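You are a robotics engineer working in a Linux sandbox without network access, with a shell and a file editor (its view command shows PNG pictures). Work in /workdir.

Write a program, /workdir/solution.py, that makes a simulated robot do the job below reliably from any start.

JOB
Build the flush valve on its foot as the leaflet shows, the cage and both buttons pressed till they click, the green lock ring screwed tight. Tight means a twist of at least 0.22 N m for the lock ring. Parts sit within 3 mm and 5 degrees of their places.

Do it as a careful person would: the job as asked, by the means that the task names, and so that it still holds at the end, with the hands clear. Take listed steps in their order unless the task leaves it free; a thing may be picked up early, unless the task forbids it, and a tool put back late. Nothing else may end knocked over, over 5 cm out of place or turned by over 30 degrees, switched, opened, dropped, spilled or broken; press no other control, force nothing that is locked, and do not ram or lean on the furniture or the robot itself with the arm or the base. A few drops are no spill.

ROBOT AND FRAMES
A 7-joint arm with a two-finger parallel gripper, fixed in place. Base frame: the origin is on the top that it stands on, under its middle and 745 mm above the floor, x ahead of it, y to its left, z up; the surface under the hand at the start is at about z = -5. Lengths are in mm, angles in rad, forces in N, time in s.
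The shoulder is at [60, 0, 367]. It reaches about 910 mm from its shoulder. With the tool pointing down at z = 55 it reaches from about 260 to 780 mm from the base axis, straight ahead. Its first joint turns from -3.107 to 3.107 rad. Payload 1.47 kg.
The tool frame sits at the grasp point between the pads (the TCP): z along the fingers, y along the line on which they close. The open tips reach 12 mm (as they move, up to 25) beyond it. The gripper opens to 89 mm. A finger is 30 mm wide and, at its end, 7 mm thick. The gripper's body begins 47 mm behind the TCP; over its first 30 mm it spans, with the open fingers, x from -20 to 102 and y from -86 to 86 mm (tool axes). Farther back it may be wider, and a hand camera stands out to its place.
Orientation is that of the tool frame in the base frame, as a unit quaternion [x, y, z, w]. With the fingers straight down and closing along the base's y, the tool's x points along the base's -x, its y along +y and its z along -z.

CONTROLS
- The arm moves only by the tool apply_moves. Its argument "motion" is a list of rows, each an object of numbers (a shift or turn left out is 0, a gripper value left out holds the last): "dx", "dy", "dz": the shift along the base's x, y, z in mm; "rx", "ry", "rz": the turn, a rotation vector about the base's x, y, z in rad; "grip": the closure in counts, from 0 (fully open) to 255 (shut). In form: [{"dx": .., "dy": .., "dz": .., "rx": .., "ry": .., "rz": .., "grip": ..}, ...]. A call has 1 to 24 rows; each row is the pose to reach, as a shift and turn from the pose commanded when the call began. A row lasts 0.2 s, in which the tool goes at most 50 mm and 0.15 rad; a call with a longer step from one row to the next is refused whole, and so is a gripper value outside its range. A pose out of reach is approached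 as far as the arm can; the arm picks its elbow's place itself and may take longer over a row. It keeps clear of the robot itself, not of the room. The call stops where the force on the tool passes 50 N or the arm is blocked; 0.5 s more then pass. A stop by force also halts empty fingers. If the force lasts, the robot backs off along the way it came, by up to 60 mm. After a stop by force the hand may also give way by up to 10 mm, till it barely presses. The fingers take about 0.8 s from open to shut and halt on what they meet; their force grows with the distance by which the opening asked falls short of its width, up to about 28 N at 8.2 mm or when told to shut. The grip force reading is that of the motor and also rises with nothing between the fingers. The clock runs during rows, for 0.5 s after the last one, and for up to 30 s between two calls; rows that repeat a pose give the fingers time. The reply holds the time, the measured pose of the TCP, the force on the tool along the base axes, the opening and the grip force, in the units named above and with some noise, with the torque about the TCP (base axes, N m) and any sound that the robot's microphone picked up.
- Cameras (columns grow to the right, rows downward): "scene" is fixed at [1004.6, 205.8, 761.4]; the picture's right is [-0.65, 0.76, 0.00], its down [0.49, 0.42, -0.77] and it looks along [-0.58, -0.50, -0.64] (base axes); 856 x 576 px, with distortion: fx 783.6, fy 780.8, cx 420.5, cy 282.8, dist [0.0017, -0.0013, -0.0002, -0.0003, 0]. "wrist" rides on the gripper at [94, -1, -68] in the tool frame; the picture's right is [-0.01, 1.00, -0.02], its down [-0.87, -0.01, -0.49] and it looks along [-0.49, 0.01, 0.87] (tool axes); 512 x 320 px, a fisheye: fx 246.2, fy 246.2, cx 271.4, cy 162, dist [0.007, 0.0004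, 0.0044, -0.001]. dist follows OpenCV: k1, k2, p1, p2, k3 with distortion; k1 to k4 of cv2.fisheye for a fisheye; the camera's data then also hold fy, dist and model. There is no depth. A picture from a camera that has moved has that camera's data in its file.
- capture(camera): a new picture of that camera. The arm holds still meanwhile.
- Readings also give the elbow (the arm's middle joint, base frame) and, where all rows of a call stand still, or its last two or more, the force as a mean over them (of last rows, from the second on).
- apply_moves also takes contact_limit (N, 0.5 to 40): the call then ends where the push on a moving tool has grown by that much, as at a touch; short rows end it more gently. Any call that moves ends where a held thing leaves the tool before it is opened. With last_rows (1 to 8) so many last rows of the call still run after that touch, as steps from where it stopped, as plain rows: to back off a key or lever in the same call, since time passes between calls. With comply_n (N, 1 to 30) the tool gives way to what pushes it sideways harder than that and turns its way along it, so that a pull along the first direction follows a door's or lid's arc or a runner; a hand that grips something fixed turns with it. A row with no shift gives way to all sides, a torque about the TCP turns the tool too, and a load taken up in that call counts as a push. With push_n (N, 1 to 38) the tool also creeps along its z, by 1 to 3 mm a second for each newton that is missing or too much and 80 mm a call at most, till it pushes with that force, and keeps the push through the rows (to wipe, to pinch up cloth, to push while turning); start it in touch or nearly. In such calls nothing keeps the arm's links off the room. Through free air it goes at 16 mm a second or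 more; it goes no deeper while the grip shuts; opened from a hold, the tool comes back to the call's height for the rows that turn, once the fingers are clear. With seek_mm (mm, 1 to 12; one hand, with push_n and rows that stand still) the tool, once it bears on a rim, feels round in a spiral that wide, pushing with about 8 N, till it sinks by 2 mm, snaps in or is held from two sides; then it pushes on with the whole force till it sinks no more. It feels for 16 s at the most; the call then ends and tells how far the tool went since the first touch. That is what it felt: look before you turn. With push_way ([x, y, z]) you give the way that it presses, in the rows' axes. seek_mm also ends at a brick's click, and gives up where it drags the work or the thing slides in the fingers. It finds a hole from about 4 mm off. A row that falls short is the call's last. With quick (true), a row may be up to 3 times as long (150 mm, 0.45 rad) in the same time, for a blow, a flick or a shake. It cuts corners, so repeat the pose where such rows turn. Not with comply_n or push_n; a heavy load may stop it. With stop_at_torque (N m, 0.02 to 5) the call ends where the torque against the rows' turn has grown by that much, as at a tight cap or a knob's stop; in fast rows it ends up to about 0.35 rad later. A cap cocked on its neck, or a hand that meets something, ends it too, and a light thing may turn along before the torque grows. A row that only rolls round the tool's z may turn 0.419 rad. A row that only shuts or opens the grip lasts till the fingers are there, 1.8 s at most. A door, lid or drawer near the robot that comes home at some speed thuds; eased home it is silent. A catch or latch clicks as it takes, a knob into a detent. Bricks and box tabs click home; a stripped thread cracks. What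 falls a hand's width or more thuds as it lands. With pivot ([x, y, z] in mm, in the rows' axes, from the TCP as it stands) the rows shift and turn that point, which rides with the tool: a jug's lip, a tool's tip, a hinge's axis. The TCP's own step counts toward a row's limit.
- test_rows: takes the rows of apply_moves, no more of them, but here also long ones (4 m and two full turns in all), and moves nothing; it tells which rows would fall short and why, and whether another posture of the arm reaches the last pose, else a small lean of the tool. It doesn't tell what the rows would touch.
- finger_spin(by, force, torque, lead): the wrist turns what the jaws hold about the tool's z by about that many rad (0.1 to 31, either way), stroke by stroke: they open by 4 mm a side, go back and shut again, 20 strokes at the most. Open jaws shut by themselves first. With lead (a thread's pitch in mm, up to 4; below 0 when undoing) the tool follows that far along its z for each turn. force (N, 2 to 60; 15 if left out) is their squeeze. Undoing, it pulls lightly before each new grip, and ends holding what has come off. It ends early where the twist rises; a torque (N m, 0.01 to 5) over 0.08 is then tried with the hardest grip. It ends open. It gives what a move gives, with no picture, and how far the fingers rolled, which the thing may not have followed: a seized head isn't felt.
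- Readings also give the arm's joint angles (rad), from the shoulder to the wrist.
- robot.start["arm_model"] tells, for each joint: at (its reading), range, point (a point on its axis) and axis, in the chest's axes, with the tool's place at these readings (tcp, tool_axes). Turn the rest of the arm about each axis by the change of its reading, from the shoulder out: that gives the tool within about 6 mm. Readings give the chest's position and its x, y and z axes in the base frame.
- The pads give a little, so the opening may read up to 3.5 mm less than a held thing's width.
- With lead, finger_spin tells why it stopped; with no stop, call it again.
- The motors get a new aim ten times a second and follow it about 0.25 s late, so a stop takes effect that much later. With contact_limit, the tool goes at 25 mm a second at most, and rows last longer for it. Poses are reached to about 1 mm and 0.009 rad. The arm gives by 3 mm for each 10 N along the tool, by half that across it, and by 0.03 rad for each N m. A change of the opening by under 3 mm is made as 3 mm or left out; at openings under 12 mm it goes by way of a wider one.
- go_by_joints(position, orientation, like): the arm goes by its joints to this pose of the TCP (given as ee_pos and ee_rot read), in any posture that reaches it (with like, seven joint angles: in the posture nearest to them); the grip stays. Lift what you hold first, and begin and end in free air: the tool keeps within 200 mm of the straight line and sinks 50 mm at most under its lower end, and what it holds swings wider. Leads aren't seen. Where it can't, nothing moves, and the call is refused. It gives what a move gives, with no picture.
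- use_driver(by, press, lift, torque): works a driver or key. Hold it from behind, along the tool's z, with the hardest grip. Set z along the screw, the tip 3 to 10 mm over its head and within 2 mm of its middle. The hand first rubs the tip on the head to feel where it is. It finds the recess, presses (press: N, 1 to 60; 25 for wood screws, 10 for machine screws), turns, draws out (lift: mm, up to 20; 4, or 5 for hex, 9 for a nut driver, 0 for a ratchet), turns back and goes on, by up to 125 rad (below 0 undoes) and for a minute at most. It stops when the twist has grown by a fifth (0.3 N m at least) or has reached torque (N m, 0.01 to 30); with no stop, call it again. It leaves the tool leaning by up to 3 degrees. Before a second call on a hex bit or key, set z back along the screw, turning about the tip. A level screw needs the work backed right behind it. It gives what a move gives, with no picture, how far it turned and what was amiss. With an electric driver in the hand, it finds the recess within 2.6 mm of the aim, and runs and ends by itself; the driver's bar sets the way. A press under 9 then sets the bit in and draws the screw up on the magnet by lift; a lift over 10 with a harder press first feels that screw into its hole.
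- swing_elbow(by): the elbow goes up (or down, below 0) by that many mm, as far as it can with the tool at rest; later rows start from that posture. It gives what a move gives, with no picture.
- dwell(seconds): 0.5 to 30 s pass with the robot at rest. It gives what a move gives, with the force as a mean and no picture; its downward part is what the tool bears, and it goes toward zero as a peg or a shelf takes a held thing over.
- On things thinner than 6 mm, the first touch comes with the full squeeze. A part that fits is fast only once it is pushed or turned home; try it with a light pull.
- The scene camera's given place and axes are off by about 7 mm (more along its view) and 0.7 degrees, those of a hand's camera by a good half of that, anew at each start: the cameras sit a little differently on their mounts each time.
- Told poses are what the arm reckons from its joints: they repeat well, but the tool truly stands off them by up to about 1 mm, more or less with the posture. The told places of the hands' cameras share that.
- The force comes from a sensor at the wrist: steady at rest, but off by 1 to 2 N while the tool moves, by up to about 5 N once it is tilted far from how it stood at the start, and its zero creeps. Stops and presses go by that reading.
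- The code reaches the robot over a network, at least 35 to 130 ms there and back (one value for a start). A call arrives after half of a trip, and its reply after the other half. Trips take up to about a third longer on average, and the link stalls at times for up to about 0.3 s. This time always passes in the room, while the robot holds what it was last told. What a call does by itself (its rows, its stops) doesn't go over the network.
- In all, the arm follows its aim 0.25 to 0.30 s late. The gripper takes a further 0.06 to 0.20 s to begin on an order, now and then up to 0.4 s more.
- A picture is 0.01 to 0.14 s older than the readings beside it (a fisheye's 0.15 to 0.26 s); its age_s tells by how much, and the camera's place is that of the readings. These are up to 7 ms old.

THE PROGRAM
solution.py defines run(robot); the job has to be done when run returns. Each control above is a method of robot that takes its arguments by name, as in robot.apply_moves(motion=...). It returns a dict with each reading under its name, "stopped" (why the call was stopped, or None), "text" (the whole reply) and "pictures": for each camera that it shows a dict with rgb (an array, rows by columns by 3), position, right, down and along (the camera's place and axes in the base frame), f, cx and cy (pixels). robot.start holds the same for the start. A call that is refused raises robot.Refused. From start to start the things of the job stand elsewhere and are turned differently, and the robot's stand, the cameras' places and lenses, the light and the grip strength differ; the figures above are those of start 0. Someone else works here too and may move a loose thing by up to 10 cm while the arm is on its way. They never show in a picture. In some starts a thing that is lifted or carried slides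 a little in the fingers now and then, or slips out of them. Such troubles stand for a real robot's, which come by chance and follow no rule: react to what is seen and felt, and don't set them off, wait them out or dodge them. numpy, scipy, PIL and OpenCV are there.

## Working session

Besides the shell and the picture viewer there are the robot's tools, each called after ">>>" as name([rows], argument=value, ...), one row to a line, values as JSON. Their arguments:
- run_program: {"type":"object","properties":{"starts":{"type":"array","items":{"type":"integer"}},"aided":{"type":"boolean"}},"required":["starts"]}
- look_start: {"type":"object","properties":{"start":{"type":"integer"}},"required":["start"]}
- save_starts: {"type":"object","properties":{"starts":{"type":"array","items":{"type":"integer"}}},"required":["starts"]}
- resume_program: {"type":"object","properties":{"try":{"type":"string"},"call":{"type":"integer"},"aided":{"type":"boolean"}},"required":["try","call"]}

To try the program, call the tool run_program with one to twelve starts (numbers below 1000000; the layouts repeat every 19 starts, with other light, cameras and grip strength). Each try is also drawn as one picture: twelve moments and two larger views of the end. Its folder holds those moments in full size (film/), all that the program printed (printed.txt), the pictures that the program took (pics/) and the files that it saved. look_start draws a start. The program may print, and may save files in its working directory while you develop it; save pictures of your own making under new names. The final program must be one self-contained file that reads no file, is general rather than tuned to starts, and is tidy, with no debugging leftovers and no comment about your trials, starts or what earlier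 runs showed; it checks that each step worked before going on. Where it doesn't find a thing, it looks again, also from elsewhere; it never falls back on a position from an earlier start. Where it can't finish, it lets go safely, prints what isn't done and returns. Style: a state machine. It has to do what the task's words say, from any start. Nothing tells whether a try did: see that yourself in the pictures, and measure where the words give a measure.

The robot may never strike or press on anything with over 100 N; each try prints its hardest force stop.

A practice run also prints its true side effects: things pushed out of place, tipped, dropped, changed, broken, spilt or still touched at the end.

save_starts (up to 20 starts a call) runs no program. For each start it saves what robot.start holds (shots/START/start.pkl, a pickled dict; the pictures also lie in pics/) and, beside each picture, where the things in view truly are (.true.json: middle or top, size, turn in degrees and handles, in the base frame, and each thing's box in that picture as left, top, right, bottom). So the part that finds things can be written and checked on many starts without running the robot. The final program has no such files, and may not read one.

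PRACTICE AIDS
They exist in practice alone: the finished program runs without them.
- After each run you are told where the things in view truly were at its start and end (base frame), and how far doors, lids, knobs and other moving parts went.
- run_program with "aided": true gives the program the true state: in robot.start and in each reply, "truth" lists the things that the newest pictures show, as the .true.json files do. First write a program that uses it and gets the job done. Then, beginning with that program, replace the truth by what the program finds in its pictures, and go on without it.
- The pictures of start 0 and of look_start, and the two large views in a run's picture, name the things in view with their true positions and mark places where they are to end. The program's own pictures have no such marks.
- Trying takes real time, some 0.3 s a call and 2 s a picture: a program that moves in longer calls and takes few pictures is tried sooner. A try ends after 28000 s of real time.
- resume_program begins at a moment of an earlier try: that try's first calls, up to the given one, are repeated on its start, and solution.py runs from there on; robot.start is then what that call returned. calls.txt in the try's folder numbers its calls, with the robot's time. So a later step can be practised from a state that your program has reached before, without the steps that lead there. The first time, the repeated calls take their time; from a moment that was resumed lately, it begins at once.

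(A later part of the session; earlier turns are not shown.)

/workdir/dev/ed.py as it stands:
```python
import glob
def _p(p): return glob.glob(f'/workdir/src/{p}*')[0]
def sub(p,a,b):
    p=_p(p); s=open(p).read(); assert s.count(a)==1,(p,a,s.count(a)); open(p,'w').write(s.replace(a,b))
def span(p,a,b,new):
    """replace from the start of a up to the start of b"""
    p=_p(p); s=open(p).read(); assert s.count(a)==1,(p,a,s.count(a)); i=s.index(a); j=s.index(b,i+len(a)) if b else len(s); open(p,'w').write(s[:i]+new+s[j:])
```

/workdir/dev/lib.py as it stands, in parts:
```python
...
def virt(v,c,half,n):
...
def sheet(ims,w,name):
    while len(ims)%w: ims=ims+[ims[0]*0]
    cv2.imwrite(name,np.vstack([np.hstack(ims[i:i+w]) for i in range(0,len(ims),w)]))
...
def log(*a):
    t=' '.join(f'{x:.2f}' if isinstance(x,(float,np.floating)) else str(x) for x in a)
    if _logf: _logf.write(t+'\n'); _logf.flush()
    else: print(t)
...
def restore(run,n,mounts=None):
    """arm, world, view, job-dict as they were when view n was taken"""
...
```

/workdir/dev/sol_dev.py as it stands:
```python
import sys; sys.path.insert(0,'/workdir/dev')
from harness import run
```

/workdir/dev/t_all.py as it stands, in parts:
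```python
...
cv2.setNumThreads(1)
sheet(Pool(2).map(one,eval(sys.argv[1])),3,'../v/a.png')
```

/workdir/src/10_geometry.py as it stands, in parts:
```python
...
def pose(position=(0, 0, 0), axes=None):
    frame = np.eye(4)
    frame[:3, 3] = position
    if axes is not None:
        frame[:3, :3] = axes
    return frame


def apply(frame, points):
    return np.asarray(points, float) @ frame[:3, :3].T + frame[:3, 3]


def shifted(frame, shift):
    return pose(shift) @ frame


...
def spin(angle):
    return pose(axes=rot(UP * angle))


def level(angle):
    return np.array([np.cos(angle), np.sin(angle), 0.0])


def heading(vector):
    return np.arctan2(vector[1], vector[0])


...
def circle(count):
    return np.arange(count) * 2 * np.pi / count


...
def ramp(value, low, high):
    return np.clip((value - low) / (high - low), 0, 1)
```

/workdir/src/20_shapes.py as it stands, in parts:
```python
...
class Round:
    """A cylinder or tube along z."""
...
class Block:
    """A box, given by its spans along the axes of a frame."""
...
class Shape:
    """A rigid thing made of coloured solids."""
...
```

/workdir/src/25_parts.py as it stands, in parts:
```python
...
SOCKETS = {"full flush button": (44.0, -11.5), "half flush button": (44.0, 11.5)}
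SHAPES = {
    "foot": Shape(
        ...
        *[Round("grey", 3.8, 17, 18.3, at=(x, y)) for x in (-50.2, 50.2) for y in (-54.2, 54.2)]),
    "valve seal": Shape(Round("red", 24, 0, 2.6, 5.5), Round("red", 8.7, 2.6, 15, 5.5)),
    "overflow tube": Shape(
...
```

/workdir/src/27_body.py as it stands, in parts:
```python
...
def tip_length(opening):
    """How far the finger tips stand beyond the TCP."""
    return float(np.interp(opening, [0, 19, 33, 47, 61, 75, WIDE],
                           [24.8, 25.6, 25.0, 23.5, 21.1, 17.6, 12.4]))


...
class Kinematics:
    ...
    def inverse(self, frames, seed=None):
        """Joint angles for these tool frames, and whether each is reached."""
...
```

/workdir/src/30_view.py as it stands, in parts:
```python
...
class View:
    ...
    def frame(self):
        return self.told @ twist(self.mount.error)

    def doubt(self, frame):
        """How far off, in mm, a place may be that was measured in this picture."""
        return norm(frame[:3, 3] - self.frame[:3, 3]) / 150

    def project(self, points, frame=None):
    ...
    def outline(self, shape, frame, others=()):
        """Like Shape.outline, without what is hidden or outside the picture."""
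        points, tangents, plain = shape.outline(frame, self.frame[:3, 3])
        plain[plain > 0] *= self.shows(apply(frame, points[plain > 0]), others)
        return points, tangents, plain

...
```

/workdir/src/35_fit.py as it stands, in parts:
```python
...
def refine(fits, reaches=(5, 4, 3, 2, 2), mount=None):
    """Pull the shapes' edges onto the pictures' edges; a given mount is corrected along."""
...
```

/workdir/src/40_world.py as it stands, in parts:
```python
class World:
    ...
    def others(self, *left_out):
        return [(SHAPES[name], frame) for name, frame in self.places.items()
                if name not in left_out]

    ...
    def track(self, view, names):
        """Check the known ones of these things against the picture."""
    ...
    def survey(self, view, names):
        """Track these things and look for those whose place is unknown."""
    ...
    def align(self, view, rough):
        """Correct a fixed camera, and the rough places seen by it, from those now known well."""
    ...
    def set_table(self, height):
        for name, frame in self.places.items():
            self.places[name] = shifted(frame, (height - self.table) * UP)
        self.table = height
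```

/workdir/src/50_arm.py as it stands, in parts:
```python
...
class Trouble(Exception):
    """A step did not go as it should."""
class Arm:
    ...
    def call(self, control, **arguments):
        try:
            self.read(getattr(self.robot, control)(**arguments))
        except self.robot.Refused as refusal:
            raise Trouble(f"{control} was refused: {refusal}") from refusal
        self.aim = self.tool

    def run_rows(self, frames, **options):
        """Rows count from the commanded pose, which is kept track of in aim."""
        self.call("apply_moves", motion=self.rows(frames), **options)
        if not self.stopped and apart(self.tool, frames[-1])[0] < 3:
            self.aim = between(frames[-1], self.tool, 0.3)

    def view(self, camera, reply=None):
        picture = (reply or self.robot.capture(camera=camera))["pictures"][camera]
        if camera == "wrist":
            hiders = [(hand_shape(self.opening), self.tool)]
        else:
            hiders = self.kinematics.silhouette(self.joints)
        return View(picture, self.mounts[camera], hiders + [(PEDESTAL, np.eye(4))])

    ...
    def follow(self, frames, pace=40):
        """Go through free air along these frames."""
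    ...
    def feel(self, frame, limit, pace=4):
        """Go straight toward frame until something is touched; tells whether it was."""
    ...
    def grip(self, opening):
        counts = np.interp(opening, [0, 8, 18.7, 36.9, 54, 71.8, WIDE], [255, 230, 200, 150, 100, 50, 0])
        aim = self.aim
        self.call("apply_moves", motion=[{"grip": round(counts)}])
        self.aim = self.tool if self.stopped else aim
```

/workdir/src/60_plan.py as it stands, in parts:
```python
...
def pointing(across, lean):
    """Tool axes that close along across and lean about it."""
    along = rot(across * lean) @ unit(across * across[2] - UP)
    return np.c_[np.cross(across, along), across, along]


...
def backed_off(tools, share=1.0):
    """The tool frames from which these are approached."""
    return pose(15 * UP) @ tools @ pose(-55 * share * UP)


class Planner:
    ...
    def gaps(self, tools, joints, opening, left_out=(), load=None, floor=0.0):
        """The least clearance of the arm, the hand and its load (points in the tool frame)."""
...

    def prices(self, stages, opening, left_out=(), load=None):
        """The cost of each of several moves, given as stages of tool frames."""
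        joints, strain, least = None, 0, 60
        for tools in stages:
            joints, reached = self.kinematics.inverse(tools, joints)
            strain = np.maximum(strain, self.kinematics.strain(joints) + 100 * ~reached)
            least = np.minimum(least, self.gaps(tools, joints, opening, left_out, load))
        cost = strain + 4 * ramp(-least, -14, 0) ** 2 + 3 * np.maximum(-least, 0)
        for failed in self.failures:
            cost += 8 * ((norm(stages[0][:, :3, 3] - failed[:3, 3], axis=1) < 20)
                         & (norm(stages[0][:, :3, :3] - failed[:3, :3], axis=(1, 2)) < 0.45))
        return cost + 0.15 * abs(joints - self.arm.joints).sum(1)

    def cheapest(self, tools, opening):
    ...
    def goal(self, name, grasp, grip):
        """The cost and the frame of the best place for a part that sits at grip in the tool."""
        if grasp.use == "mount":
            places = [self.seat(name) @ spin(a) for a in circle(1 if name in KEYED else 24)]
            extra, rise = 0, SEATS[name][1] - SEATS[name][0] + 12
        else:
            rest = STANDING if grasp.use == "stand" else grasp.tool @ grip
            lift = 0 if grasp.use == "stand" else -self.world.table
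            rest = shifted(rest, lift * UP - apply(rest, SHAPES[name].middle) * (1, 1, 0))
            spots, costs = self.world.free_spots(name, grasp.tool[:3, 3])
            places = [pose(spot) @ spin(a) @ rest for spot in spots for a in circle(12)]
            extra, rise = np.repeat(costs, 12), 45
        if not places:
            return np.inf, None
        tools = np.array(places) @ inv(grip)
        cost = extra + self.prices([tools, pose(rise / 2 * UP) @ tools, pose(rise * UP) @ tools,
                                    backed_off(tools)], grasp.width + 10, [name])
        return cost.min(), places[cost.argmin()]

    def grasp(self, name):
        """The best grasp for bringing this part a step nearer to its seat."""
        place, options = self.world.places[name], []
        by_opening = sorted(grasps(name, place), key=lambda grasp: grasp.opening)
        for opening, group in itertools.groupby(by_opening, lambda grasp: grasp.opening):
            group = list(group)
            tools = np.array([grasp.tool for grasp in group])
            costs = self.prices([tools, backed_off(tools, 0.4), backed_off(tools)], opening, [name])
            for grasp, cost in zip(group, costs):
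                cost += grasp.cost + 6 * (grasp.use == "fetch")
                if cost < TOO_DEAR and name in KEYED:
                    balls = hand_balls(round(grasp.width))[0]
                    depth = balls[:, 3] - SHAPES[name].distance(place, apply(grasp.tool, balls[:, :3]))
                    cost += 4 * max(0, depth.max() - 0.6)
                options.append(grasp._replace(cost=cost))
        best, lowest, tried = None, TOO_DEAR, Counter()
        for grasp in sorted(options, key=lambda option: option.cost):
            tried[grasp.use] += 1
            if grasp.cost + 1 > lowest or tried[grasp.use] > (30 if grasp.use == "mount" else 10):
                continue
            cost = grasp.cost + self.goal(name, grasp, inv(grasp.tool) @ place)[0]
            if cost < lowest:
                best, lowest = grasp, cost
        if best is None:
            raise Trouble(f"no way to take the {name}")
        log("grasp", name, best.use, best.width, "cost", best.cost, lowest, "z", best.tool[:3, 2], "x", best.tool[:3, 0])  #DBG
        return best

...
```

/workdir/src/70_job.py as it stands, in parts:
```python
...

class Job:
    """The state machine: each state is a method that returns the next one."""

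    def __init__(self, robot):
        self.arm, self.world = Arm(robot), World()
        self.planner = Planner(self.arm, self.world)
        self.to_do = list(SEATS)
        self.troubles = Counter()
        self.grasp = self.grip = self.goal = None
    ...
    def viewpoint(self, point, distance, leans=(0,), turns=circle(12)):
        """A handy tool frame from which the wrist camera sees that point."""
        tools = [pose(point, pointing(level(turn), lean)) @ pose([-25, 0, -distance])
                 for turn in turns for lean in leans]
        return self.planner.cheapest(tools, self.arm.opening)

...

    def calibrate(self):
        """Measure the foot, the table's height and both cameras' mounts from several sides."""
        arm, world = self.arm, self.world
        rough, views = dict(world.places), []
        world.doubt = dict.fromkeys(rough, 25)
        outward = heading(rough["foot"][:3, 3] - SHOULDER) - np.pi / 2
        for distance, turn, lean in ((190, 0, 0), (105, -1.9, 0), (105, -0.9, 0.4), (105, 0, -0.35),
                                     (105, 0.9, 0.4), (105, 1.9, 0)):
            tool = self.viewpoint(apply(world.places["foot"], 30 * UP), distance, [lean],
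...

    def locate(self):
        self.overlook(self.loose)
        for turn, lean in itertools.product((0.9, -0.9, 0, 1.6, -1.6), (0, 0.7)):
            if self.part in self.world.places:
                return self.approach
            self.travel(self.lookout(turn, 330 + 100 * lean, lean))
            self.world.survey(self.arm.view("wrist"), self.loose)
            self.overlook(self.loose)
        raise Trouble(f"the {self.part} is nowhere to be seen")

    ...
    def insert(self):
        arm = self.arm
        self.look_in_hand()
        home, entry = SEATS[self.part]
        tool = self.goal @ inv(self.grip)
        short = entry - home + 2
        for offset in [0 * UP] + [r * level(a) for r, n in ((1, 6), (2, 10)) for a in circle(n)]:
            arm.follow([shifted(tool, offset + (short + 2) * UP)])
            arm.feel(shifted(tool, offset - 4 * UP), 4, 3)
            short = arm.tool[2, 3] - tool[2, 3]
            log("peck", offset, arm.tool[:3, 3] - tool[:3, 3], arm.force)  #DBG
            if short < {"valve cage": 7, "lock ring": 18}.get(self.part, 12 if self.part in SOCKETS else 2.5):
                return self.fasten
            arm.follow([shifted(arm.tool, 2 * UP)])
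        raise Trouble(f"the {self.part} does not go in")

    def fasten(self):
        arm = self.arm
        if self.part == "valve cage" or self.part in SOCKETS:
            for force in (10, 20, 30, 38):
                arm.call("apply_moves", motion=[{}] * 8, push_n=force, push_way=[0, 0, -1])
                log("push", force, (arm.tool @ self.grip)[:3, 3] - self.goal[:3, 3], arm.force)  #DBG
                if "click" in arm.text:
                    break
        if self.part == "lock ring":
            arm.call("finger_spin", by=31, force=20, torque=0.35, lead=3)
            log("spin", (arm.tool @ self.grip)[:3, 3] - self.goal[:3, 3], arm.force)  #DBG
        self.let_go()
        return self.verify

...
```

```bash
cd /workdir && R=$(ls runs | tail -1); cat runs/$R/log.txt | cut -c1-360 | grep -E "^R|view"; cat > dev/show.py <<'E'
"""show.py RUN half n1 n2 ... : crops around the TCP (half>0) or whole pictures (half=0) with known things drawn"""
from lib import *
R,half=sys.argv[1],float(sys.argv[2]); ims=[]
ns=sys.argv[3:] or sorted(int(f.split('/')[-1][:-4]) for f in glob.glob(f'/workdir/runs/{R}/views/*'))
for n in ns:
    a,w,v,d=restore(R,n)
    if half: im=virt(v,apply(a.tool,[0,0,30]),half,500)[0]
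    else:
        im=cv2.resize(v.rgb[:,:,::-1].astype(np.uint8),None,fx=768/v.size[0],fy=768/v.size[0],interpolation=cv2.INTER_CUBIC)
        for k,f in w.places.items():
            P,_,g=v.outline(SHAPES[k],f)
            for u in v.project(apply(f,P[g>0][::3])): cv2.circle(im,tuple((((u+.5)*768/v.size[0]-.5)*16).astype(int).tolist()),8,(255,0,255),-1,cv2.LINE_AA,4)
        im=np.pad(im,((0,520-len(im)),(0,0),(0,0)))
    cv2.putText(im,str(n),(8,28),0,.9,(0,255,255),2); ims.append(im)
sheet(ims,min(len(ims),3 if half else 2),'../v/a.png')
E
./py show.py $R 45
```

```text
   view 62 scene
   view 63 wrist
R start [ 1.1 -0.8 52.5] [ 0.1 -0.2  0.1] {'name': 'valve seal', 'centre': [241.0, -305.0, 87.0], 'size': [48.0, 48.0, 15.0], 'yaw': -2.0, 'tilt': 0, 'foot_top_z': [79.0, 95.0]} ['ft_torque: [0.04, 0.0, 0.01]', 'gripper_force: 27.9']
   view 66 wrist
R feel [ 0.1 -0.3 36.9] [-0.5 -1.1 -1.4] {'name': 'valve seal', 'centre': [240.0, -304.0, 72.0], 'size': [48.0, 48.0, 15.0], 'yaw': -2.0, 'tilt': 0, 'foot_top_z': [64.0, 79.0]} ['ft_torque: [-0.07, 0.0, 0.01]', 'gripper_force: 28.2']
   view 68 wrist
R seek [ 0.3  0.7 31.3] [ 0.  -0.6  0.1] {'name': 'valve seal', 'centre': [240.0, -304.0, 66.0], 'size': [48.0, 48.0, 15.0], 'yaw': -2.0, 'tilt': 1, 'foot_top_z': [58.0, 74.0]} ['ft_torque: [-0.06, 0.0, -0.01]', 'gripper_force: 27.7']
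   view 70 wrist
R push [ 0.3  0.6 31.3] [-1.9  2.5  8.9] {'name': 'valve seal', 'centre': [240.0, -304.0, 66.0], 'size': [48.0, 48.0, 15.0], 'yaw': -2.0, 'tilt': 1, 'foot_top_z': [58.0, 74.0]} ['ft_torque: [0.04, 0.02, 0.01]', 'gripper_force: 27.7']
   view 74 wrist
R open [ 0.4  0.6 30.8] [0.1 0.1 2. ] {'name': 'valve seal', 'centre': [240.0, -304.0, 66.0], 'size': [48.0, 48.0, 15.0], 'yaw': -2.0, 'tilt': 1, 'foot_top_z': [58.0, 74.0]} ['ft_torque: [-0.02, -0.04, 0.02]', 'gripper_force: 0.1']
```

View /workdir/v/a.png

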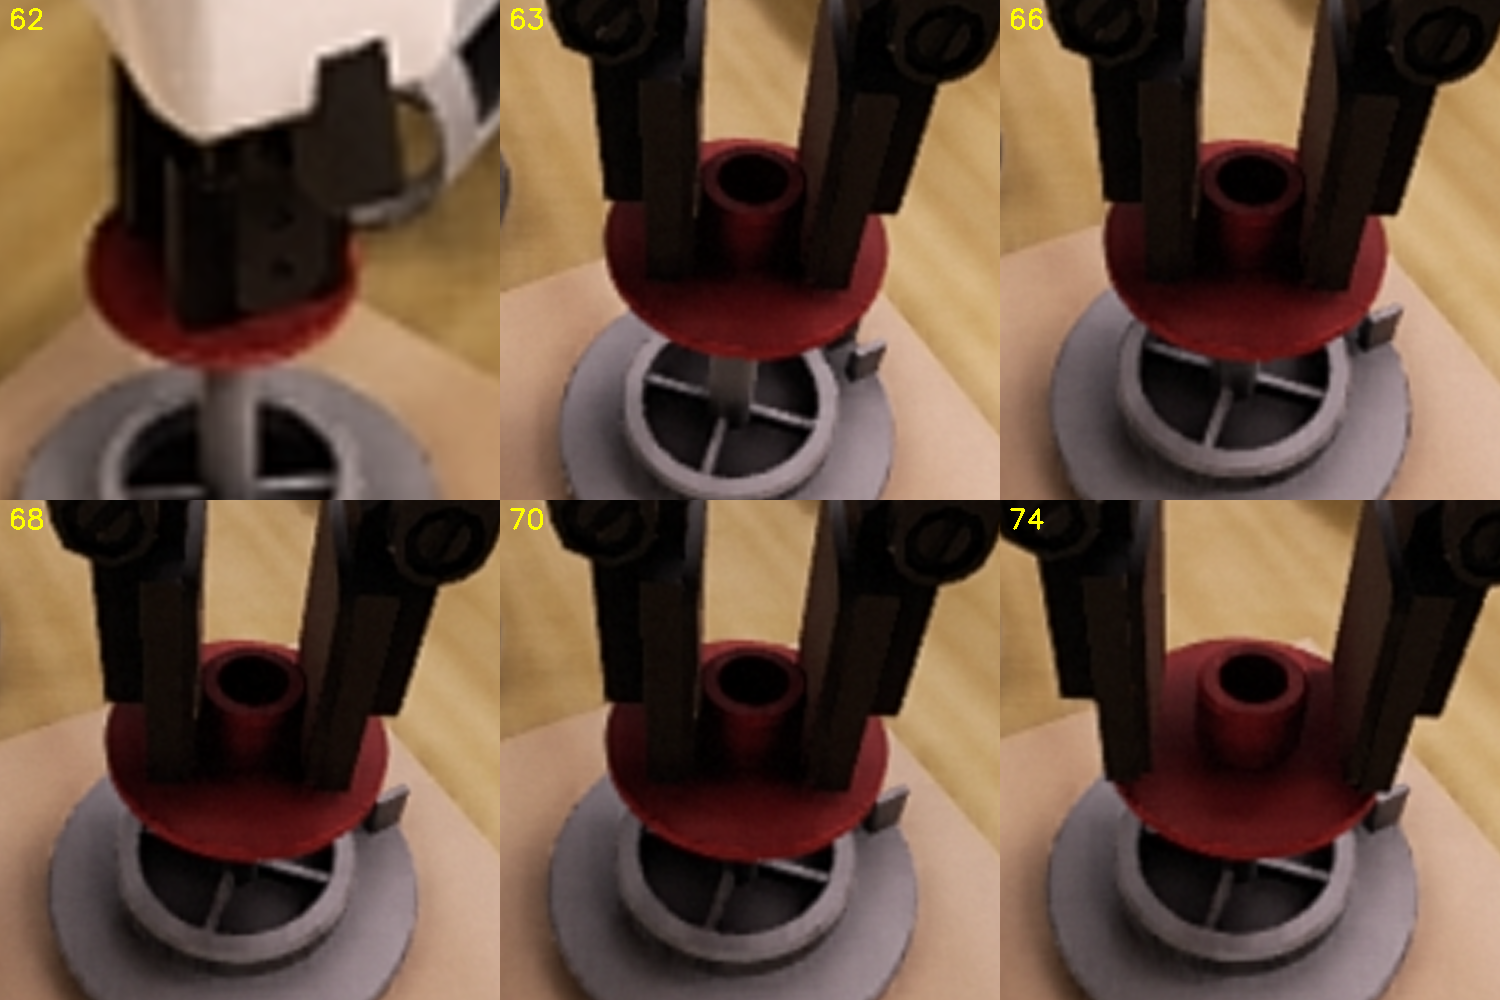

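```bash
cd /workdir && cat > solution.py <<'E'
import sys; sys.path.insert(0,'/workdir/dev')
import harness,lib
from lib import *
def hook(job,st):
    a=job.arm; log=lib.log; T=a.tool.copy(); T[:3,3]=[238.5,-302.9,98]
    def rep(t):
        a.view('wrist'); d=a.tool[:3,3]-T[:3,3]+[0,0,42.8]; s=a.robot.truth['valve seal']; log('R',t,d,a.force,s['centre'],s['tilt']); return d[2]<2.5
    a.follow([T]); a.feel(shifted(T,-46*UP),3,1.5)
    a.call('apply_moves',motion=[{}]*3,push_n=8,seek_mm=3)
    for f in (12,16,20,25,30,36):
        a.call('apply_moves',motion=[{}]*10,push_n=f); rep(f'push{f}')
def run(robot):
    harness.run(robot,'/workdir/runs/008_start14/snap/61.pkl',hook)
E
```

```text
(no output)
```

>>> resume_program(try="008_start14", call=61, aided=true)

```text
start 14: the program ran to its end; ended at 144 s after 16 calls; force stops 0; side effects: fv seal is still touched; picture: runs/013_start14/film.png
truly, at the start (base frame, mm): valve seal middle [391.0, -375.0, 3.0], turned 17.0 degrees; overflow tube middle [578.0, -213.0, 48.0], turned -82.0 degrees; float middle [96.0, -452.0, 9.0], turned -68.0 degrees; button bracket middle [299.0, -107.0, 5.0], turned 129.0 degrees; valve cage middle [100.0, -370.0, 22.0], turned -80.0 degrees; lock ring middle [435.0, -135.0, 7.0], turned 9.0 degrees; full flush button middle [477.0, -437.0, 3.0], turned -26.0 degrees; half flush button middle [456.0, -258.0, 1.0], turned -34.0 degrees; button stand middle [550.0, -302.0, 8.0], turned 171.0 degrees; leaflet middle [299.0, -597.0, 128.0], turned -178.0 degrees
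truly, at the end (base frame, mm): valve seal middle [240.0, -305.0, 35.0], turned -3.0 degrees; overflow tube middle [578.0, -213.0, 48.0], turned -82.0 degrees; float middle [96.0, -452.0, 9.0], turned -68.0 degrees; button bracket middle [299.0, -107.0, 5.0], turned 129.0 degrees; valve cage middle [100.0, -370.0, 22.0], turned -80.0 degrees; lock ring middle [435.0, -135.0, 7.0], turned 9.0 degrees; full flush button middle [477.0, -437.0, 3.0], turned -26.0 degrees; half flush button middle [456.0, -258.0, 1.0], turned -34.0 degrees; leaflet middle [299.0, -597.0, 128.0], turned -178.0 degrees; button stand middle [550.0, -302.0, 8.0], turned 171.0 degrees
```

```bash
cd /workdir && R=$(ls runs | tail -1); cat runs/$R/log.txt | cut -c1-360 | grep -E "^R|push"
```

```text
   # 65 apply {'push_n': 8, 'seek_mm': 3, 'n': 3} 127.40 [238.1, -302.0, 85.4] F [-0.4, -0.4, 0.1] o 18.10 mean force: [-0.38, 0.75, 7.57] / the tool went since the first touch: [-0.9, 1.4, -5.2] / stopped in row 3: it sank and bears again, or is held from two sides; the commanded pose is now the measured one
   # 66 apply {'push_n': 12, 'n': 10} 130.10 [238.7, -302.7, 84.2] F [-2.0, 3.1, 12.1] o 18.10 mean force: [-1.96, 2.98, 11.44]
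R push12 [ 0.2  0.2 29. ] [-2.   3.1 12.1] [240.0, -304.0, 63.0] 2
   # 68 apply {'push_n': 16, 'n': 10} 132.90 [238.7, -303.1, 82.1] F [-1.8, 3.4, 15.1] o 18.10 mean force: [-1.9, 3.42, 14.6]
R push16 [ 0.2 -0.2 26.9] [-1.8  3.4 15.1] [240.0, -305.0, 61.0] 2
   # 70 apply {'push_n': 20, 'n': 10} 135.80 [238.6, -303.2, 73.1] F [-1.5, 3.4, 15.3] o 18.10 mean force: [-1.88, 3.47, 15.48]
R push20 [ 0.1 -0.3 17.9] [-1.5  3.4 15.3] [240.0, -305.0, 52.0] 1
   # 72 apply {'push_n': 25, 'n': 10} 138.60 [238.6, -303.2, 55.6] F [-2.7, 4.8, 18.1] o 18.10 mean force: [-2.49, 4.65, 16.43]
R push25 [ 0.1 -0.3  0.4] [-2.7  4.8 18.1] [240.0, -305.0, 35.0] 1
   # 74 apply {'push_n': 30, 'n': 10} 141.40 [238.6, -303.4, 55.2] F [-4.7, 6.9, 28.0] o 18.10 mean force: [-4.53, 7.15, 29.06]
R push30 [ 0.1 -0.5  0. ] [-4.7  6.9 28. ] [240.0, -305.0, 35.0] 0
   # 76 apply {'push_n': 36, 'n': 10} 144.30 [238.6, -303.4, 55.1] F [-5.1, 9.0, 35.9] o 18.10 mean force: [-5.58, 9.25, 35.53]
R push36 [ 0.1 -0.5 -0.1] [-5.1  9.  35.9] [240.0, -305.0, 35.0] 0
```

```bash
cd /workdir && ./py - <<'E'
from ed import *
span('25','SHAPES = {','    "valve seal": Shape','''NOTCH = Shape(Block("grey", (30.7, 38.7), (3.5, 6.7), (23.5, 35)),
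              Block("grey", (30.7, 38.7), (-6.7, -3.5), (23.5, 35)))
PIN_TOP = 72
SHAPES = {
    "foot": Shape(
        Block("wood", (-59, 59), (-63, 63), (0, 18)), *NOTCH.solids,
        Round("grey", 39.5, 18, 23.5, 24), Round("grey", 25, 23.5, 32, 20.4),
        Round("black", 24, 18, 23.5), Round("grey", 5.1, 23.5, 71),
        *[Round("grey", 3.8, 17, 18.3, at=(x, y)) for x in (-50.2, 50.2) for y in (-54.2, 54.2)]),
''')
span('70','    def calibrate','    def locate','''    def fit_foot(self, views, rise):
        """Fit the foot and the wrist camera's mount; rise is the slack in the table's height."""
        world, mount = self.world, self.arm.mounts["wrist"]
        before, results = mount.error, []
        for angle in circle(4):
            mount.error = before
            fit = Fit(SHAPES["foot"], world.places["foot"] @ spin(angle), views,
                      [9, 9, rise, 0, 0, 0.2], others=world.others("foot"))
            refine([fit], mount=mount)
            notch = Fit(NOTCH, fit.frame, views, np.zeros(6), others=[(fit.shape, fit.frame)])
            refine([notch], (2,))
            results.append((fit.support + 0.2 * notch.support, fit.frame, mount.error))
            log("   quarter", fit.support, notch.support)  #DBG
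        support, frame, mount.error = max(results, key=lambda result: result[0])
        world.set_table(frame[2, 3])
        world.put("foot", frame, 0.5)
        log("foot", frame[:3, 3], np.degrees(heading(frame[:3, 0])), support, mount.error * [1, 1, 1, 57, 57, 57])  #DBG
        return support

    def calibrate(self):
        """Measure the foot, the table's height and both cameras' mounts."""
        arm, world = self.arm, self.world
        rough, views = dict(world.places), []
        world.doubt = dict.fromkeys(rough, 25)
        outward = heading(rough["foot"][:3, 3] - SHOULDER) - np.pi / 2
        for distance, turn, lean in ((190, 0, 0), (105, -1.7, 0), (105, -0.8, 0.4), (105, 1.7, 0),
                                     (105, 0.8, 0.4), (105, 0, -0.35), (85, 0, 0)):
            tool = self.viewpoint(apply(world.places["foot"], 30 * UP), distance, [lean],
                                  outward + turn + np.array([-0.3, 0, 0.3]))
            if tool is None:
                continue
            self.travel(tool)
            views.append(arm.view("wrist"))
            if len(views) == 1:
                world.survey(views[0], ["foot"])
                if world.doubt.get("foot", np.inf) > 3:
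                    raise Trouble("the foot is not where it seemed to be")
                world.align(world.overview, rough)
                world.doubt.update({name: 8 for name in rough if name != "foot"})
            if len(views) in (2, 3):
                self.fit_foot(views, 0)
        self.fit_foot(views, 4)
        tool = pose(apply(world.places["foot"], (PIN_TOP + tip_length(0)) * UP), pointing(level(outward), 0))
        arm.follow([shifted(tool, 15 * UP)])
        arm.grip(0)
        if not arm.feel(shifted(tool, -8 * UP), 3, 1.5):
            raise Trouble("the foot's pin is not where it seemed to be")
        log("pin", arm.tool[:3, 3] - tool[:3, 3])  #DBG
        world.set_table(world.table + arm.tool[2, 3] - tool[2, 3])
        arm.follow([shifted(tool, 40 * UP)])
        self.fit_foot(views, 0)
        for view in views:
            world.track(view, self.loose)
        world.align(world.overview, rough)
        log("scene", arm.mounts["scene"].error * [1, 1, 1, 57, 57, 57])  #DBG
        return self.locate

''')
span('70','        short = entry - home + 2\n','    def fasten','''        arm.follow([shifted(tool, (entry - home + 4) * UP)])
        for _ in range(4):
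            arm.feel(shifted(arm.aim, (tool[2, 3] - 4 - arm.aim[2, 3]) * UP), 4, 3)
            log("feel", arm.tool[:3, 3] - tool[:3, 3], arm.force)  #DBG
            if arm.tool[2, 3] - tool[2, 3] < 1.5:
                return self.fasten
            arm.call("apply_moves", motion=[{}] * 3, push_n=PUSH.get(self.part, 10), seek_mm=4, push_way=[0, 0, -1])
            short = arm.tool[2, 3] - tool[2, 3]
            log("seek", arm.tool[:3, 3] - tool[:3, 3], arm.force)  #DBG
            if short < {"lock ring": 18}.get(self.part, 8 if self.part in SOCKETS else 2.5):
                return self.fasten
        raise Trouble(f"the {self.part} does not go in")

''')
sub('70','class Job:','''PUSH = {"valve seal": 30, "overflow tube": 25, "valve cage": 35}


class Job:''')
# travel costs: from the given posture, with a premium on not turning the hand
sub('60','def prices(self, stages, opening, left_out=(), load=None):','def prices(self, stages, opening, left_out=(), origin=None):')
sub('60','self.gaps(tools, joints, opening, left_out, load))','self.gaps(tools, joints, opening, left_out))')
sub('60','''        return cost + 0.15 * abs(joints - self.arm.joints).sum(1)
''','''        origin = self.arm.tool if origin is None else origin
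        turned = norm(stages[-1][:, :3, :3] - origin[:3, :3], axis=(1, 2))
        travel = abs(joints - self.kinematics.inverse(origin)[0]).sum(1)
        return cost + 0.15 * travel + ramp(turned, 0.1, 0.25)
''')
sub('60','backed_off(tools)], grasp.width + 10, [name])','backed_off(tools)], grasp.width + 10, [name], grasp.tool)')
sub('60','if grasp.cost + 1 > lowest or','if grasp.cost + 1.5 > lowest or')
E
cp dev/sol_dev.py solution.py
cat > lg <<'E'
#!/bin/bash
# lg RUNGLOB [egrep pattern to keep] : condensed log
R=$(ls -d /workdir/runs/$1 | tail -1)
if [ -n "$2" ]; then grep -E "$2" $R/log.txt | cut -c1-${3:-260}; else grep -E -v '^   (view|quarter)|^way|^track|^found|^   # [0-9]+ (apply|go_by) \{(.n.: [0-9]+|.contact_limit.*|)(, .grip.: [0-9]+)?\} .* o [0-9.]+ (mean force: \[[^]]*\]|stopped in row [0-9]+: TOUCH)?$' $R/log.txt | sed 's/; the commanded pose is now the measured one//; s/the tool went since the first touch/went/; s/it sank and bears again, or is held from two sides/SANK/; s/, .push_way.: \[0, 0, -1\]//' | cut -c1-260; fi
E
chmod +x lg
```

```text
(no output)
```

>>> run_program(starts=[14], aided=true)

```text
start 14: the program ran to its end; ended at 430 s after 164 calls; force stops 0; side effects: none; picture: runs/014_start14/film.png
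truly, at the start (base frame, mm): valve seal middle [391.0, -375.0, 3.0], turned 17.0 degrees; overflow tube middle [578.0, -213.0, 48.0], turned -82.0 degrees; float middle [96.0, -452.0, 9.0], turned -68.0 degrees; button bracket middle [299.0, -107.0, 5.0], turned 129.0 degrees; valve cage middle [100.0, -370.0, 22.0], turned -80.0 degrees; lock ring middle [435.0, -135.0, 7.0], turned 9.0 degrees; full flush button middle [477.0, -437.0, 3.0], turned -26.0 degrees; half flush button middle [456.0, -258.0, 1.0], turned -34.0 degrees; button stand middle [550.0, -302.0, 8.0], turned 171.0 degrees; leaflet middle [299.0, -597.0, 128.0], turned -178.0 degrees
truly, at the end (base frame, mm): valve seal middle [240.0, -305.0, 35.0], turned 25.0 degrees; overflow tube middle [239.0, -305.0, 83.0], turned -65.0 degrees; float middle [239.0, -305.0, 74.0], turned -65.0 degrees; button bracket middle [299.0, -107.0, 5.0], turned 129.0 degrees; valve cage middle [-4.0, -447.0, 22.0], turned -79.0 degrees; lock ring middle [435.0, -135.0, 7.0], turned 9.0 degrees; full flush button middle [477.0, -437.0, 3.0], turned -26.0 degrees; half flush button middle [456.0, -258.0, 1.0], turned -34.0 degrees; leaflet middle [299.0, -597.0, 128.0], turned -178.0 degrees
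carry: stopped in row 9: the held thing left the tool; the commanded pose is now the measured one
carry: stopped in row 5: the held thing left the tool; the commanded pose is now the measured one
approach: the valve cage is no longer there
```

```bash
cd /workdir && ./lg '*'
```

```text
== find_foot ['valve seal'] call 0 cpu 1
== calibrate ['valve seal'] call 2 cpu 15
foot [ 243.51 -308.1    -5.  ] 92.29 0.55 [ 1.3   5.56 -9.5  -0.38 -0.01 -0.04]
foot [ 240.04 -304.11   -5.  ] 92.30 0.79 [ 2.2   7.8  -5.69 -0.7  -0.08  0.03]
foot [ 239.58 -303.95   -6.14] 92.81 0.81 [ 2.3   7.29 -4.64 -0.67  0.14 -0.43]
pin [ 0.02 -0.45  0.64]
foot [ 239.62 -303.93   -5.5 ] 92.83 0.81 [ 2.31  7.41 -5.15 -0.71  0.14 -0.43]
scene [  6.39  -3.41 -41.56  -0.37  -0.21  -0.44]
== locate ['valve seal'] call 21 cpu 20
== approach ['valve seal'] call 22 cpu 21
grasp valve seal mount 17.40 cost 0.23 2.70 z [ 0.  0. -1.] x [ 0.5  -0.87  0.  ]
grasp valve seal mount 17.40 cost 0.01 2.48 z [ 0.  0. -1.] x [ 0.5  -0.87  0.  ]
== pick ['valve seal'] call 25 cpu 22
picked 17.60 [-0.13 -0.04 29.2 ] [ 0.    0.01 -1.  ]
== carry ['valve seal'] call 31 cpu 22
== insert ['valve seal'] call 32 cpu 22
in hand [ 2.17  0.61 -3.2  -0.24  1.88  0.01] 0.71
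in hand [ 0.16  0.29 -0.12  0.    0.07  0.04] 0.48
foot seen [-0.39  0.26 -0.  ] 0.65
feel [-0.06 -0.34 37.92] [ 0.4 -0.1  0.7]
   # 36 apply {'push_n': 30, 'seek_mm': 4, 'n': 3} 93.10 [239.7, -303.2, 55.1] F [0.3, 0.0, 0.8] o 17.60 mean force: [-0.9, 2.61, 11.02] / went: [-0.3, 0.9, -38.3] / stopped in row 3: SANK
seek [-0.26  0.46 -0.48] [0.3 0.  0.8]
== fasten ['valve seal'] call 36 cpu 22
== verify ['valve seal'] call 38 cpu 22
verify [ 0.16 -0.57  2.32] 0.76
== locate ['overflow tube'] call 39 cpu 22
== approach ['overflow tube'] call 40 cpu 22
grasp overflow tube mount 28 cost 0.46 0.92 z [ 0.  0. -1.] x [ 0.5  -0.87  0.  ]
grasp overflow tube mount 28 cost 0.02 0.46 z [ 0.  0. -1.] x [ 0.5  -0.87  0.  ]
== pick ['overflow tube'] call 43 cpu 23
picked 27.50 [ -0.12  -0.29 103.6 ] [ 0.  0. -1.]
== carry ['overflow tube'] call 49 cpu 23
== insert ['overflow tube'] call 50 cpu 23
in hand [ 1.2   0.44  0.49 -0.01  1.25  0.  ] 0.56
in hand [ 1.64  0.48 -0.18  0.01  0.65  0.27] 0.56
foot seen [-0.49  0.45  0.  ] 0.64
feel [-0.14 -0.93  4.47] [ 0.1 -0.1  0.8]
   # 54 apply {'push_n': 25, 'seek_mm': 4, 'n': 3} 139.40 [240.1, -304.1, 136.1] F [0.6, 2.0, 7.6] o 27.30 mean force: [-0.4, 0.08, 7.8] / went: [0.2, -0.3, -1.3]
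seek [ 0.46 -1.33  3.17] [0.6 2.  7.6]
feel [ 0.26 -1.53  3.07] [ 1.5 -1.6 -0.1]
   # 56 apply {'push_n': 25, 'seek_mm': 4, 'n': 3} 158.00 [239.7, -301.2, 136.5] F [0.8, 1.7, 9.8] o 27.30 mean force: [0.21, 0.21, 7.86] / went: [-0.2, 3.4, 0.6]
seek [0.06 1.57 3.57] [0.8 1.7 9.8]
feel [-0.74  1.47  3.37] [ 0.3 -2.5 -0.7]
   # 58 apply {'push_n': 25, 'seek_mm': 4, 'n': 3} 176.40 [239.4, -301.1, 136.2] F [-3.5, 1.4, 10.3] o 27.30 mean force: [0.58, -1.07, 7.96] / went: [0.6, 0.3, -0.2]
seek [-0.24  1.67  3.27] [-3.5  1.4 10.3]
feel [0.86 0.37 2.47] [-0.4 -3.1 -0.1]
   # 60 apply {'push_n': 25, 'seek_mm': 4, 'n': 3} 194.90 [240.5, -304.0, 135.1] F [-0.3, 3.5, 7.3] o 27.30 mean force: [-0.58, -1.09, 7.92] / went: [0.1, -1.6, -0.4]
seek [ 0.86 -1.23  2.17] [-0.3  3.5  7.3]
== fasten ['overflow tube'] call 60 cpu 23
== verify ['overflow tube'] call 62 cpu 23
verify [ 0.39 -0.55  2.83] 0.67
== locate ['float'] call 63 cpu 23
== approach ['float'] call 64 cpu 24
grasp float mount 48 cost 0.71 1.82 z [ 0.  0. -1.] x [ 0.71 -0.71  0.  ]
grasp float mount 48 cost 0.02 1.12 z [ 0.  0. -1.] x [ 0.71 -0.71  0.  ]
== pick ['float'] call 67 cpu 24
picked 48.10 [-0.53 -0.67 37.3 ] [ 0. -0. -1.]
== carry ['float'] call 73 cpu 24
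== insert ['float'] call 74 cpu 24
in hand [ 1.75  1.6  -4.05  0.03 -1.21  0.  ] 0.85
in hand [-0.65  1.33 -0.58  0.03  0.13  0.03] 0.45
foot seen [-0.53  0.45  0.  ] 0.70
feel [-0.01 -0.37  2.88] [-0.1  0.1  0.8]
   # 79 apply {'push_n': 10, 'seek_mm': 4, 'n': 3} 236.10 [237.7, -304.2, 96.8] F [-0.4, 1.0, 1.0] o 48.10 mean force: [-1.21, 1.94, 7.88] / went: [-3.4, 0.6, -0.1] / stopped in row 3: SANK
seek [-3.21  0.03  2.58] [-0.4  1.   1. ]
feel [-2.41 -0.77  2.38] [-0.1  0.   0.2]
   # 81 apply {'push_n': 10, 'seek_mm': 4, 'n': 3} 254.60 [237.6, -303.9, 95.4] F [2.7, -1.5, 5.4] o 48.10 mean force: [-0.06, 1.27, 7.93] / went: [-1.0, 1.1, -1.0]
seek [-3.31  0.33  1.18] [ 2.7 -1.5  5.4]
== fasten ['float'] call 81 cpu 24
== verify ['float'] call 83 cpu 24
verify [-0.87 -1.54  4.73] 0.84
== locate ['valve cage'] call 84 cpu 25
== approach ['valve cage'] call 85 cpu 25
grasp valve cage stand 58 cost 2.73 5.26 z [ 0.54  0.28 -0.79] x [0.82 0.05 0.57]
grasp valve cage stand 58 cost 0.98 3.50 z [ 0.54  0.27 -0.79] x [0.82 0.05 0.57]
== pick ['valve cage'] call 88 cpu 26
picked 57.50 [42.87 -0.2  47.42] [-0.81 -0.   -0.58]
== carry ['valve cage'] call 94 cpu 26
== set_down ['valve cage'] call 96 cpu 27
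in hand [ 2.61  0.97 -3.43 -2.28 -0.36 -1.93] 0.70
in hand [ 1.54  1.04 -1.72 -0.06  0.06 -0.16] 0.44
foot seen [-1.06  1.02 -0.  ] 0.54
down [-0.19  0.25  1.19]
== approach ['valve cage'] call 101 cpu 27
grasp valve cage mount 37 cost 2.12 4.02 z [ 0.  0. -1.] x [ 0.26 -0.97  0.  ]
grasp valve cage mount 37 cost 0.54 2.44 z [ 0.  0. -1.] x [ 0.25 -0.97  0.  ]
== pick ['valve cage'] call 105 cpu 27
picked 37.20 [ -0.06  -0.33 106.7 ] [-0.  0. -1.]
== carry ['valve cage'] call 111 cpu 27
   # 112 apply {'n': 20} 315.10 [114.7, -316.3, 213.0] F [-0.1, 0.0, -0.2] o 0.00 heard: thud / stopped in row 9: the held thing left the tool
TROUBLE stopped in row 9: the held thing left the tool
== recover ['valve cage'] call 112 cpu 27
== locate ['valve cage'] call 114 cpu 27
== approach ['valve cage'] call 115 cpu 33
grasp valve cage stand 58 cost 2.32 4.21 z [-0.32 -0.6  -0.73] x [-0.35 -0.64  0.68]
grasp valve cage stand 58 cost 1.57 4.12 z [-0.28 -0.51 -0.81] x [-0.39 -0.71  0.59]
== pick ['valve cage'] call 119 cpu 35
picked 57.50 [45.23 -0.29 45.42] [-0.81  0.   -0.58]
== carry ['valve cage'] call 125 cpu 35
== set_down ['valve cage'] call 127 cpu 35
in hand [ 2.44  0.98 -4.05 -0.52 -0.5  -0.21] 0.76
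in hand [ 1.73  0.92 -2.41 -0.09  0.06 -0.19] 0.60
foot seen [0. 0. 0.] 0.00
down [0.51 0.32 1.47]
== approach ['valve cage'] call 132 cpu 35
grasp valve cage mount 37 cost 1.59 3.67 z [ 0.  0. -1.] x [ 0.97 -0.26  0.  ]
grasp valve cage mount 37 cost 0.01 2.09 z [ 0.  0. -1.] x [ 0.97 -0.23  0.  ]
== pick ['valve cage'] call 135 cpu 36
picked 36.80 [ -0.     0.33 106.6 ] [-0. -0. -1.]
== carry ['valve cage'] call 141 cpu 36
   # 142 apply {'n': 20} 380.50 [34.6, -403.1, 260.8] F [0.0, 0.0, 0.0] o 0.00 heard: thud / stopped in row 5: the held thing left the tool
TROUBLE stopped in row 5: the held thing left the tool
== recover ['valve cage'] call 142 cpu 36
== locate ['valve cage'] call 144 cpu 36
== approach ['valve cage'] call 145 cpu 41
grasp valve cage stand 58 cost 1.52 7.78 z [ 0.28  0.51 -0.81] x [-0.39 -0.71 -0.59]
grasp valve cage stand 58 cost 0.08 6.12 z [ 0.28  0.51 -0.81] x [-0.39 -0.71 -0.59]
== pick ['valve cage'] call 148 cpu 45
picked 57.50 [-45.08  -0.48  45.26] [ 0.81  0.   -0.58]
== carry ['valve cage'] call 154 cpu 45
== set_down ['valve cage'] call 156 cpu 45
in hand [-1.6  -0.48  0.7   0.05  1.14 -0.15] 0.09
in hand [-2.26 -0.36 -0.02 -0.    0.01  0.08] 0.08
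foot seen [ 1.19 -1.15  0.  ] 0.61
down [-0.36  0.37  6.96]
== approach ['valve cage'] call 161 cpu 45
grasp valve cage mount 37 cost 1.61 3.36 z [ 0.  0. -1.] x [0.97 0.26 0.  ]
TROUBLE the valve cage is no longer there
```

```bash
cd /workdir && ./lg '*' '# (10[5-9]|11[0-3]|13[89]|14[0-3]|15[2-9]|16[0-9]) |track w valve cage' ; ls runs/014_start14/views | sort -n | tr '\n' ' '; ./py show.py 014_start14 0 97 105 115 157 164 145
```

```text
track w valve cage share 1.00 score 0.90 at [  97.03 -368.18   21.46] moved 8.39
track w valve cage share 1.00 score 0.92 at [  95.71 -373.08   21.04] moved 2.24
track w valve cage share 0.55 score 0.71 at [  96.43 -371.81   21.01] moved 1.14
track w valve cage share 1.00 score 0.91 at [  96.08 -368.53   21.49] moved 0.93
track w valve cage share 1.00 score 0.91 at [  96.64 -373.57   21.03] moved 0.51
track w valve cage share 1.00 score 0.84 at [  86.65 -366.87   21.47] moved 9.48
track w valve cage share 0.81 score 0.69 at [  99.43 -360.91   21.47] moved 14.14
track w valve cage share 1.00 score 0.64 at [  99.12 -365.76   21.53] moved 5.25
track w valve cage share 1.00 score 0.53 at [  71.26 -290.12   48.5 ] moved 1.19
   # 106 apply {'n': 2} 301.90 [69.1, -288.8, 171.7] F [-0.6, 0.2, 0.2] o 52.50 
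   # 107 apply {'n': 1, 'grip': 103} 302.80 [69.1, -288.7, 171.7] F [-0.6, 0.1, 0.2] o 52.50 mean force: [-0.54, 0.15, 0.17]
   # 108 apply {'contact_limit': 6, 'n': 16} 306.80 [68.3, -288.2, 116.2] F [-0.3, 0.4, 0.4] o 52.50 
   # 109 apply {'contact_limit': 6, 'n': 6} 308.60 [68.4, -288.9, 101.4] F [-0.3, -0.1, 0.5] o 52.50 
   # 110 apply {'n': 1, 'grip': 255} 310.50 [68.5, -288.6, 101.2] F [-0.4, 0.3, 1.2] o 37.20 mean force: [-0.39, 0.26, 1.08]
   # 111 apply {'n': 7} 312.60 [68.1, -288.6, 171.0] F [-0.3, 0.5, -0.4] o 37.20 
   # 112 apply {'n': 20} 315.10 [114.7, -316.3, 213.0] F [-0.1, 0.0, -0.2] o 0.00 heard: thud / stopped in row 9: the held thing left the tool; the commanded pose is now the measured one
   # 113 apply {'n': 1, 'grip': 210} 316.60 [114.7, -316.4, 212.9] F [-0.1, 0.0, 0.0] o 16.00 mean force: [-0.2, -0.02, -0.03]
track w valve cage share 1.00 score 0.72 at [ -40.56 -534.64   21.  ] moved 14.44
track w valve cage share 1.00 score 0.85 at [  13.84 -406.78   48.5 ] moved 3.51
   # 138 apply {'contact_limit': 6, 'n': 16} 372.90 [16.1, -405.1, 115.4] F [-0.2, 0.1, 0.1] o 52.70 
   # 139 apply {'contact_limit': 6, 'n': 6} 374.70 [16.7, -405.2, 101.1] F [0.3, 0.3, 0.0] o 52.70 
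   # 140 apply {'n': 1, 'grip': 255} 376.50 [16.6, -405.2, 101.1] F [0.2, 0.4, 0.2] o 36.80 mean force: [0.22, 0.37, 0.12]
   # 141 apply {'n': 7} 378.60 [16.5, -404.9, 171.1] F [0.2, 0.1, -0.7] o 36.80 
   # 142 apply {'n': 20} 380.50 [34.6, -403.1, 260.8] F [0.0, 0.0, 0.0] o 0.00 heard: thud / stopped in row 5: the held thing left the tool; the commanded pose is now the measured one
   # 143 apply {'n': 1, 'grip': 210} 382.10 [34.5, -402.7, 261.0] F [0.1, 0.2, -0.1] o 16.00 mean force: [0.11, 0.24, -0.2]
track w valve cage share 1.00 score 0.66 at [ 133.89 -165.07   20.43] moved 3.28
   # 152 apply {'contact_limit': 6, 'n': 6} 407.00 [128.5, -172.5, 33.8] F [-0.3, 0.9, 0.3] o 78.30 
   # 153 apply {'n': 1, 'grip': 255} 409.00 [128.5, -172.4, 34.0] F [-0.5, 0.8, 0.6] o 57.50 mean force: [-0.3, 0.82, 0.51]
   # 154 apply {'n': 7} 411.10 [113.1, -201.0, 93.0] F [0.0, 0.7, -0.2] o 56.70 
   # 155 apply {'n': 20} 415.90 [41.5, -351.2, 100.4] F [-0.4, 0.2, -0.4] o 56.70 
   # 156 apply {'n': 7} 418.00 [7.4, -382.7, 102.5] F [-0.1, 0.0, -0.6] o 56.70 
   # 158 apply {'n': 4} 419.70 [8.7, -381.8, 74.7] F [-0.5, 0.1, -0.4] o 56.70 
   # 159 apply {'contact_limit': 3, 'n': 13} 421.80 [8.4, -382.0, 66.3] F [0.0, 0.4, 0.9] o 56.70 stopped in row 7: TOUCH
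   # 160 apply {'n': 1, 'grip': 59} 423.10 [8.4, -382.0, 66.3] F [0.0, 0.2, 0.2] o 68.50 mean force: [-0.04, 0.29, 0.33]
   # 161 apply {'n': 7} 425.10 [-34.4, -393.3, 113.5] F [-0.4, 0.4, -0.1] o 68.50 
   # 162 apply {'n': 14} 428.70 [18.0, -379.8, 171.1] F [-0.4, 0.2, -0.2] o 68.50 
   # 163 apply {'n': 1, 'grip': 103} 430.00 [17.9, -379.8, 171.1] F [-0.4, 0.2, -0.3] o 53.10 mean force: [-0.33, 0.12, -0.24]
track w valve cage share 1.00 score 0.00 at [  20.28 -377.92   48.5 ] moved 0.00
0.pkl 4.pkl 6.pkl 8.pkl 11.pkl 13.pkl 15.pkl 17.pkl 22.pkl 25.pkl 33.pkl 39.pkl 40.pkl 43.pkl 51.pkl 63.pkl 64.pkl 67.pkl 75.pkl 84.pkl 85.pkl 88.pkl 97.pkl 105.pkl 115.pkl 119.pkl 128.pkl 135.pkl 145.pkl 148.pkl 157.pkl 164.pkl 
```

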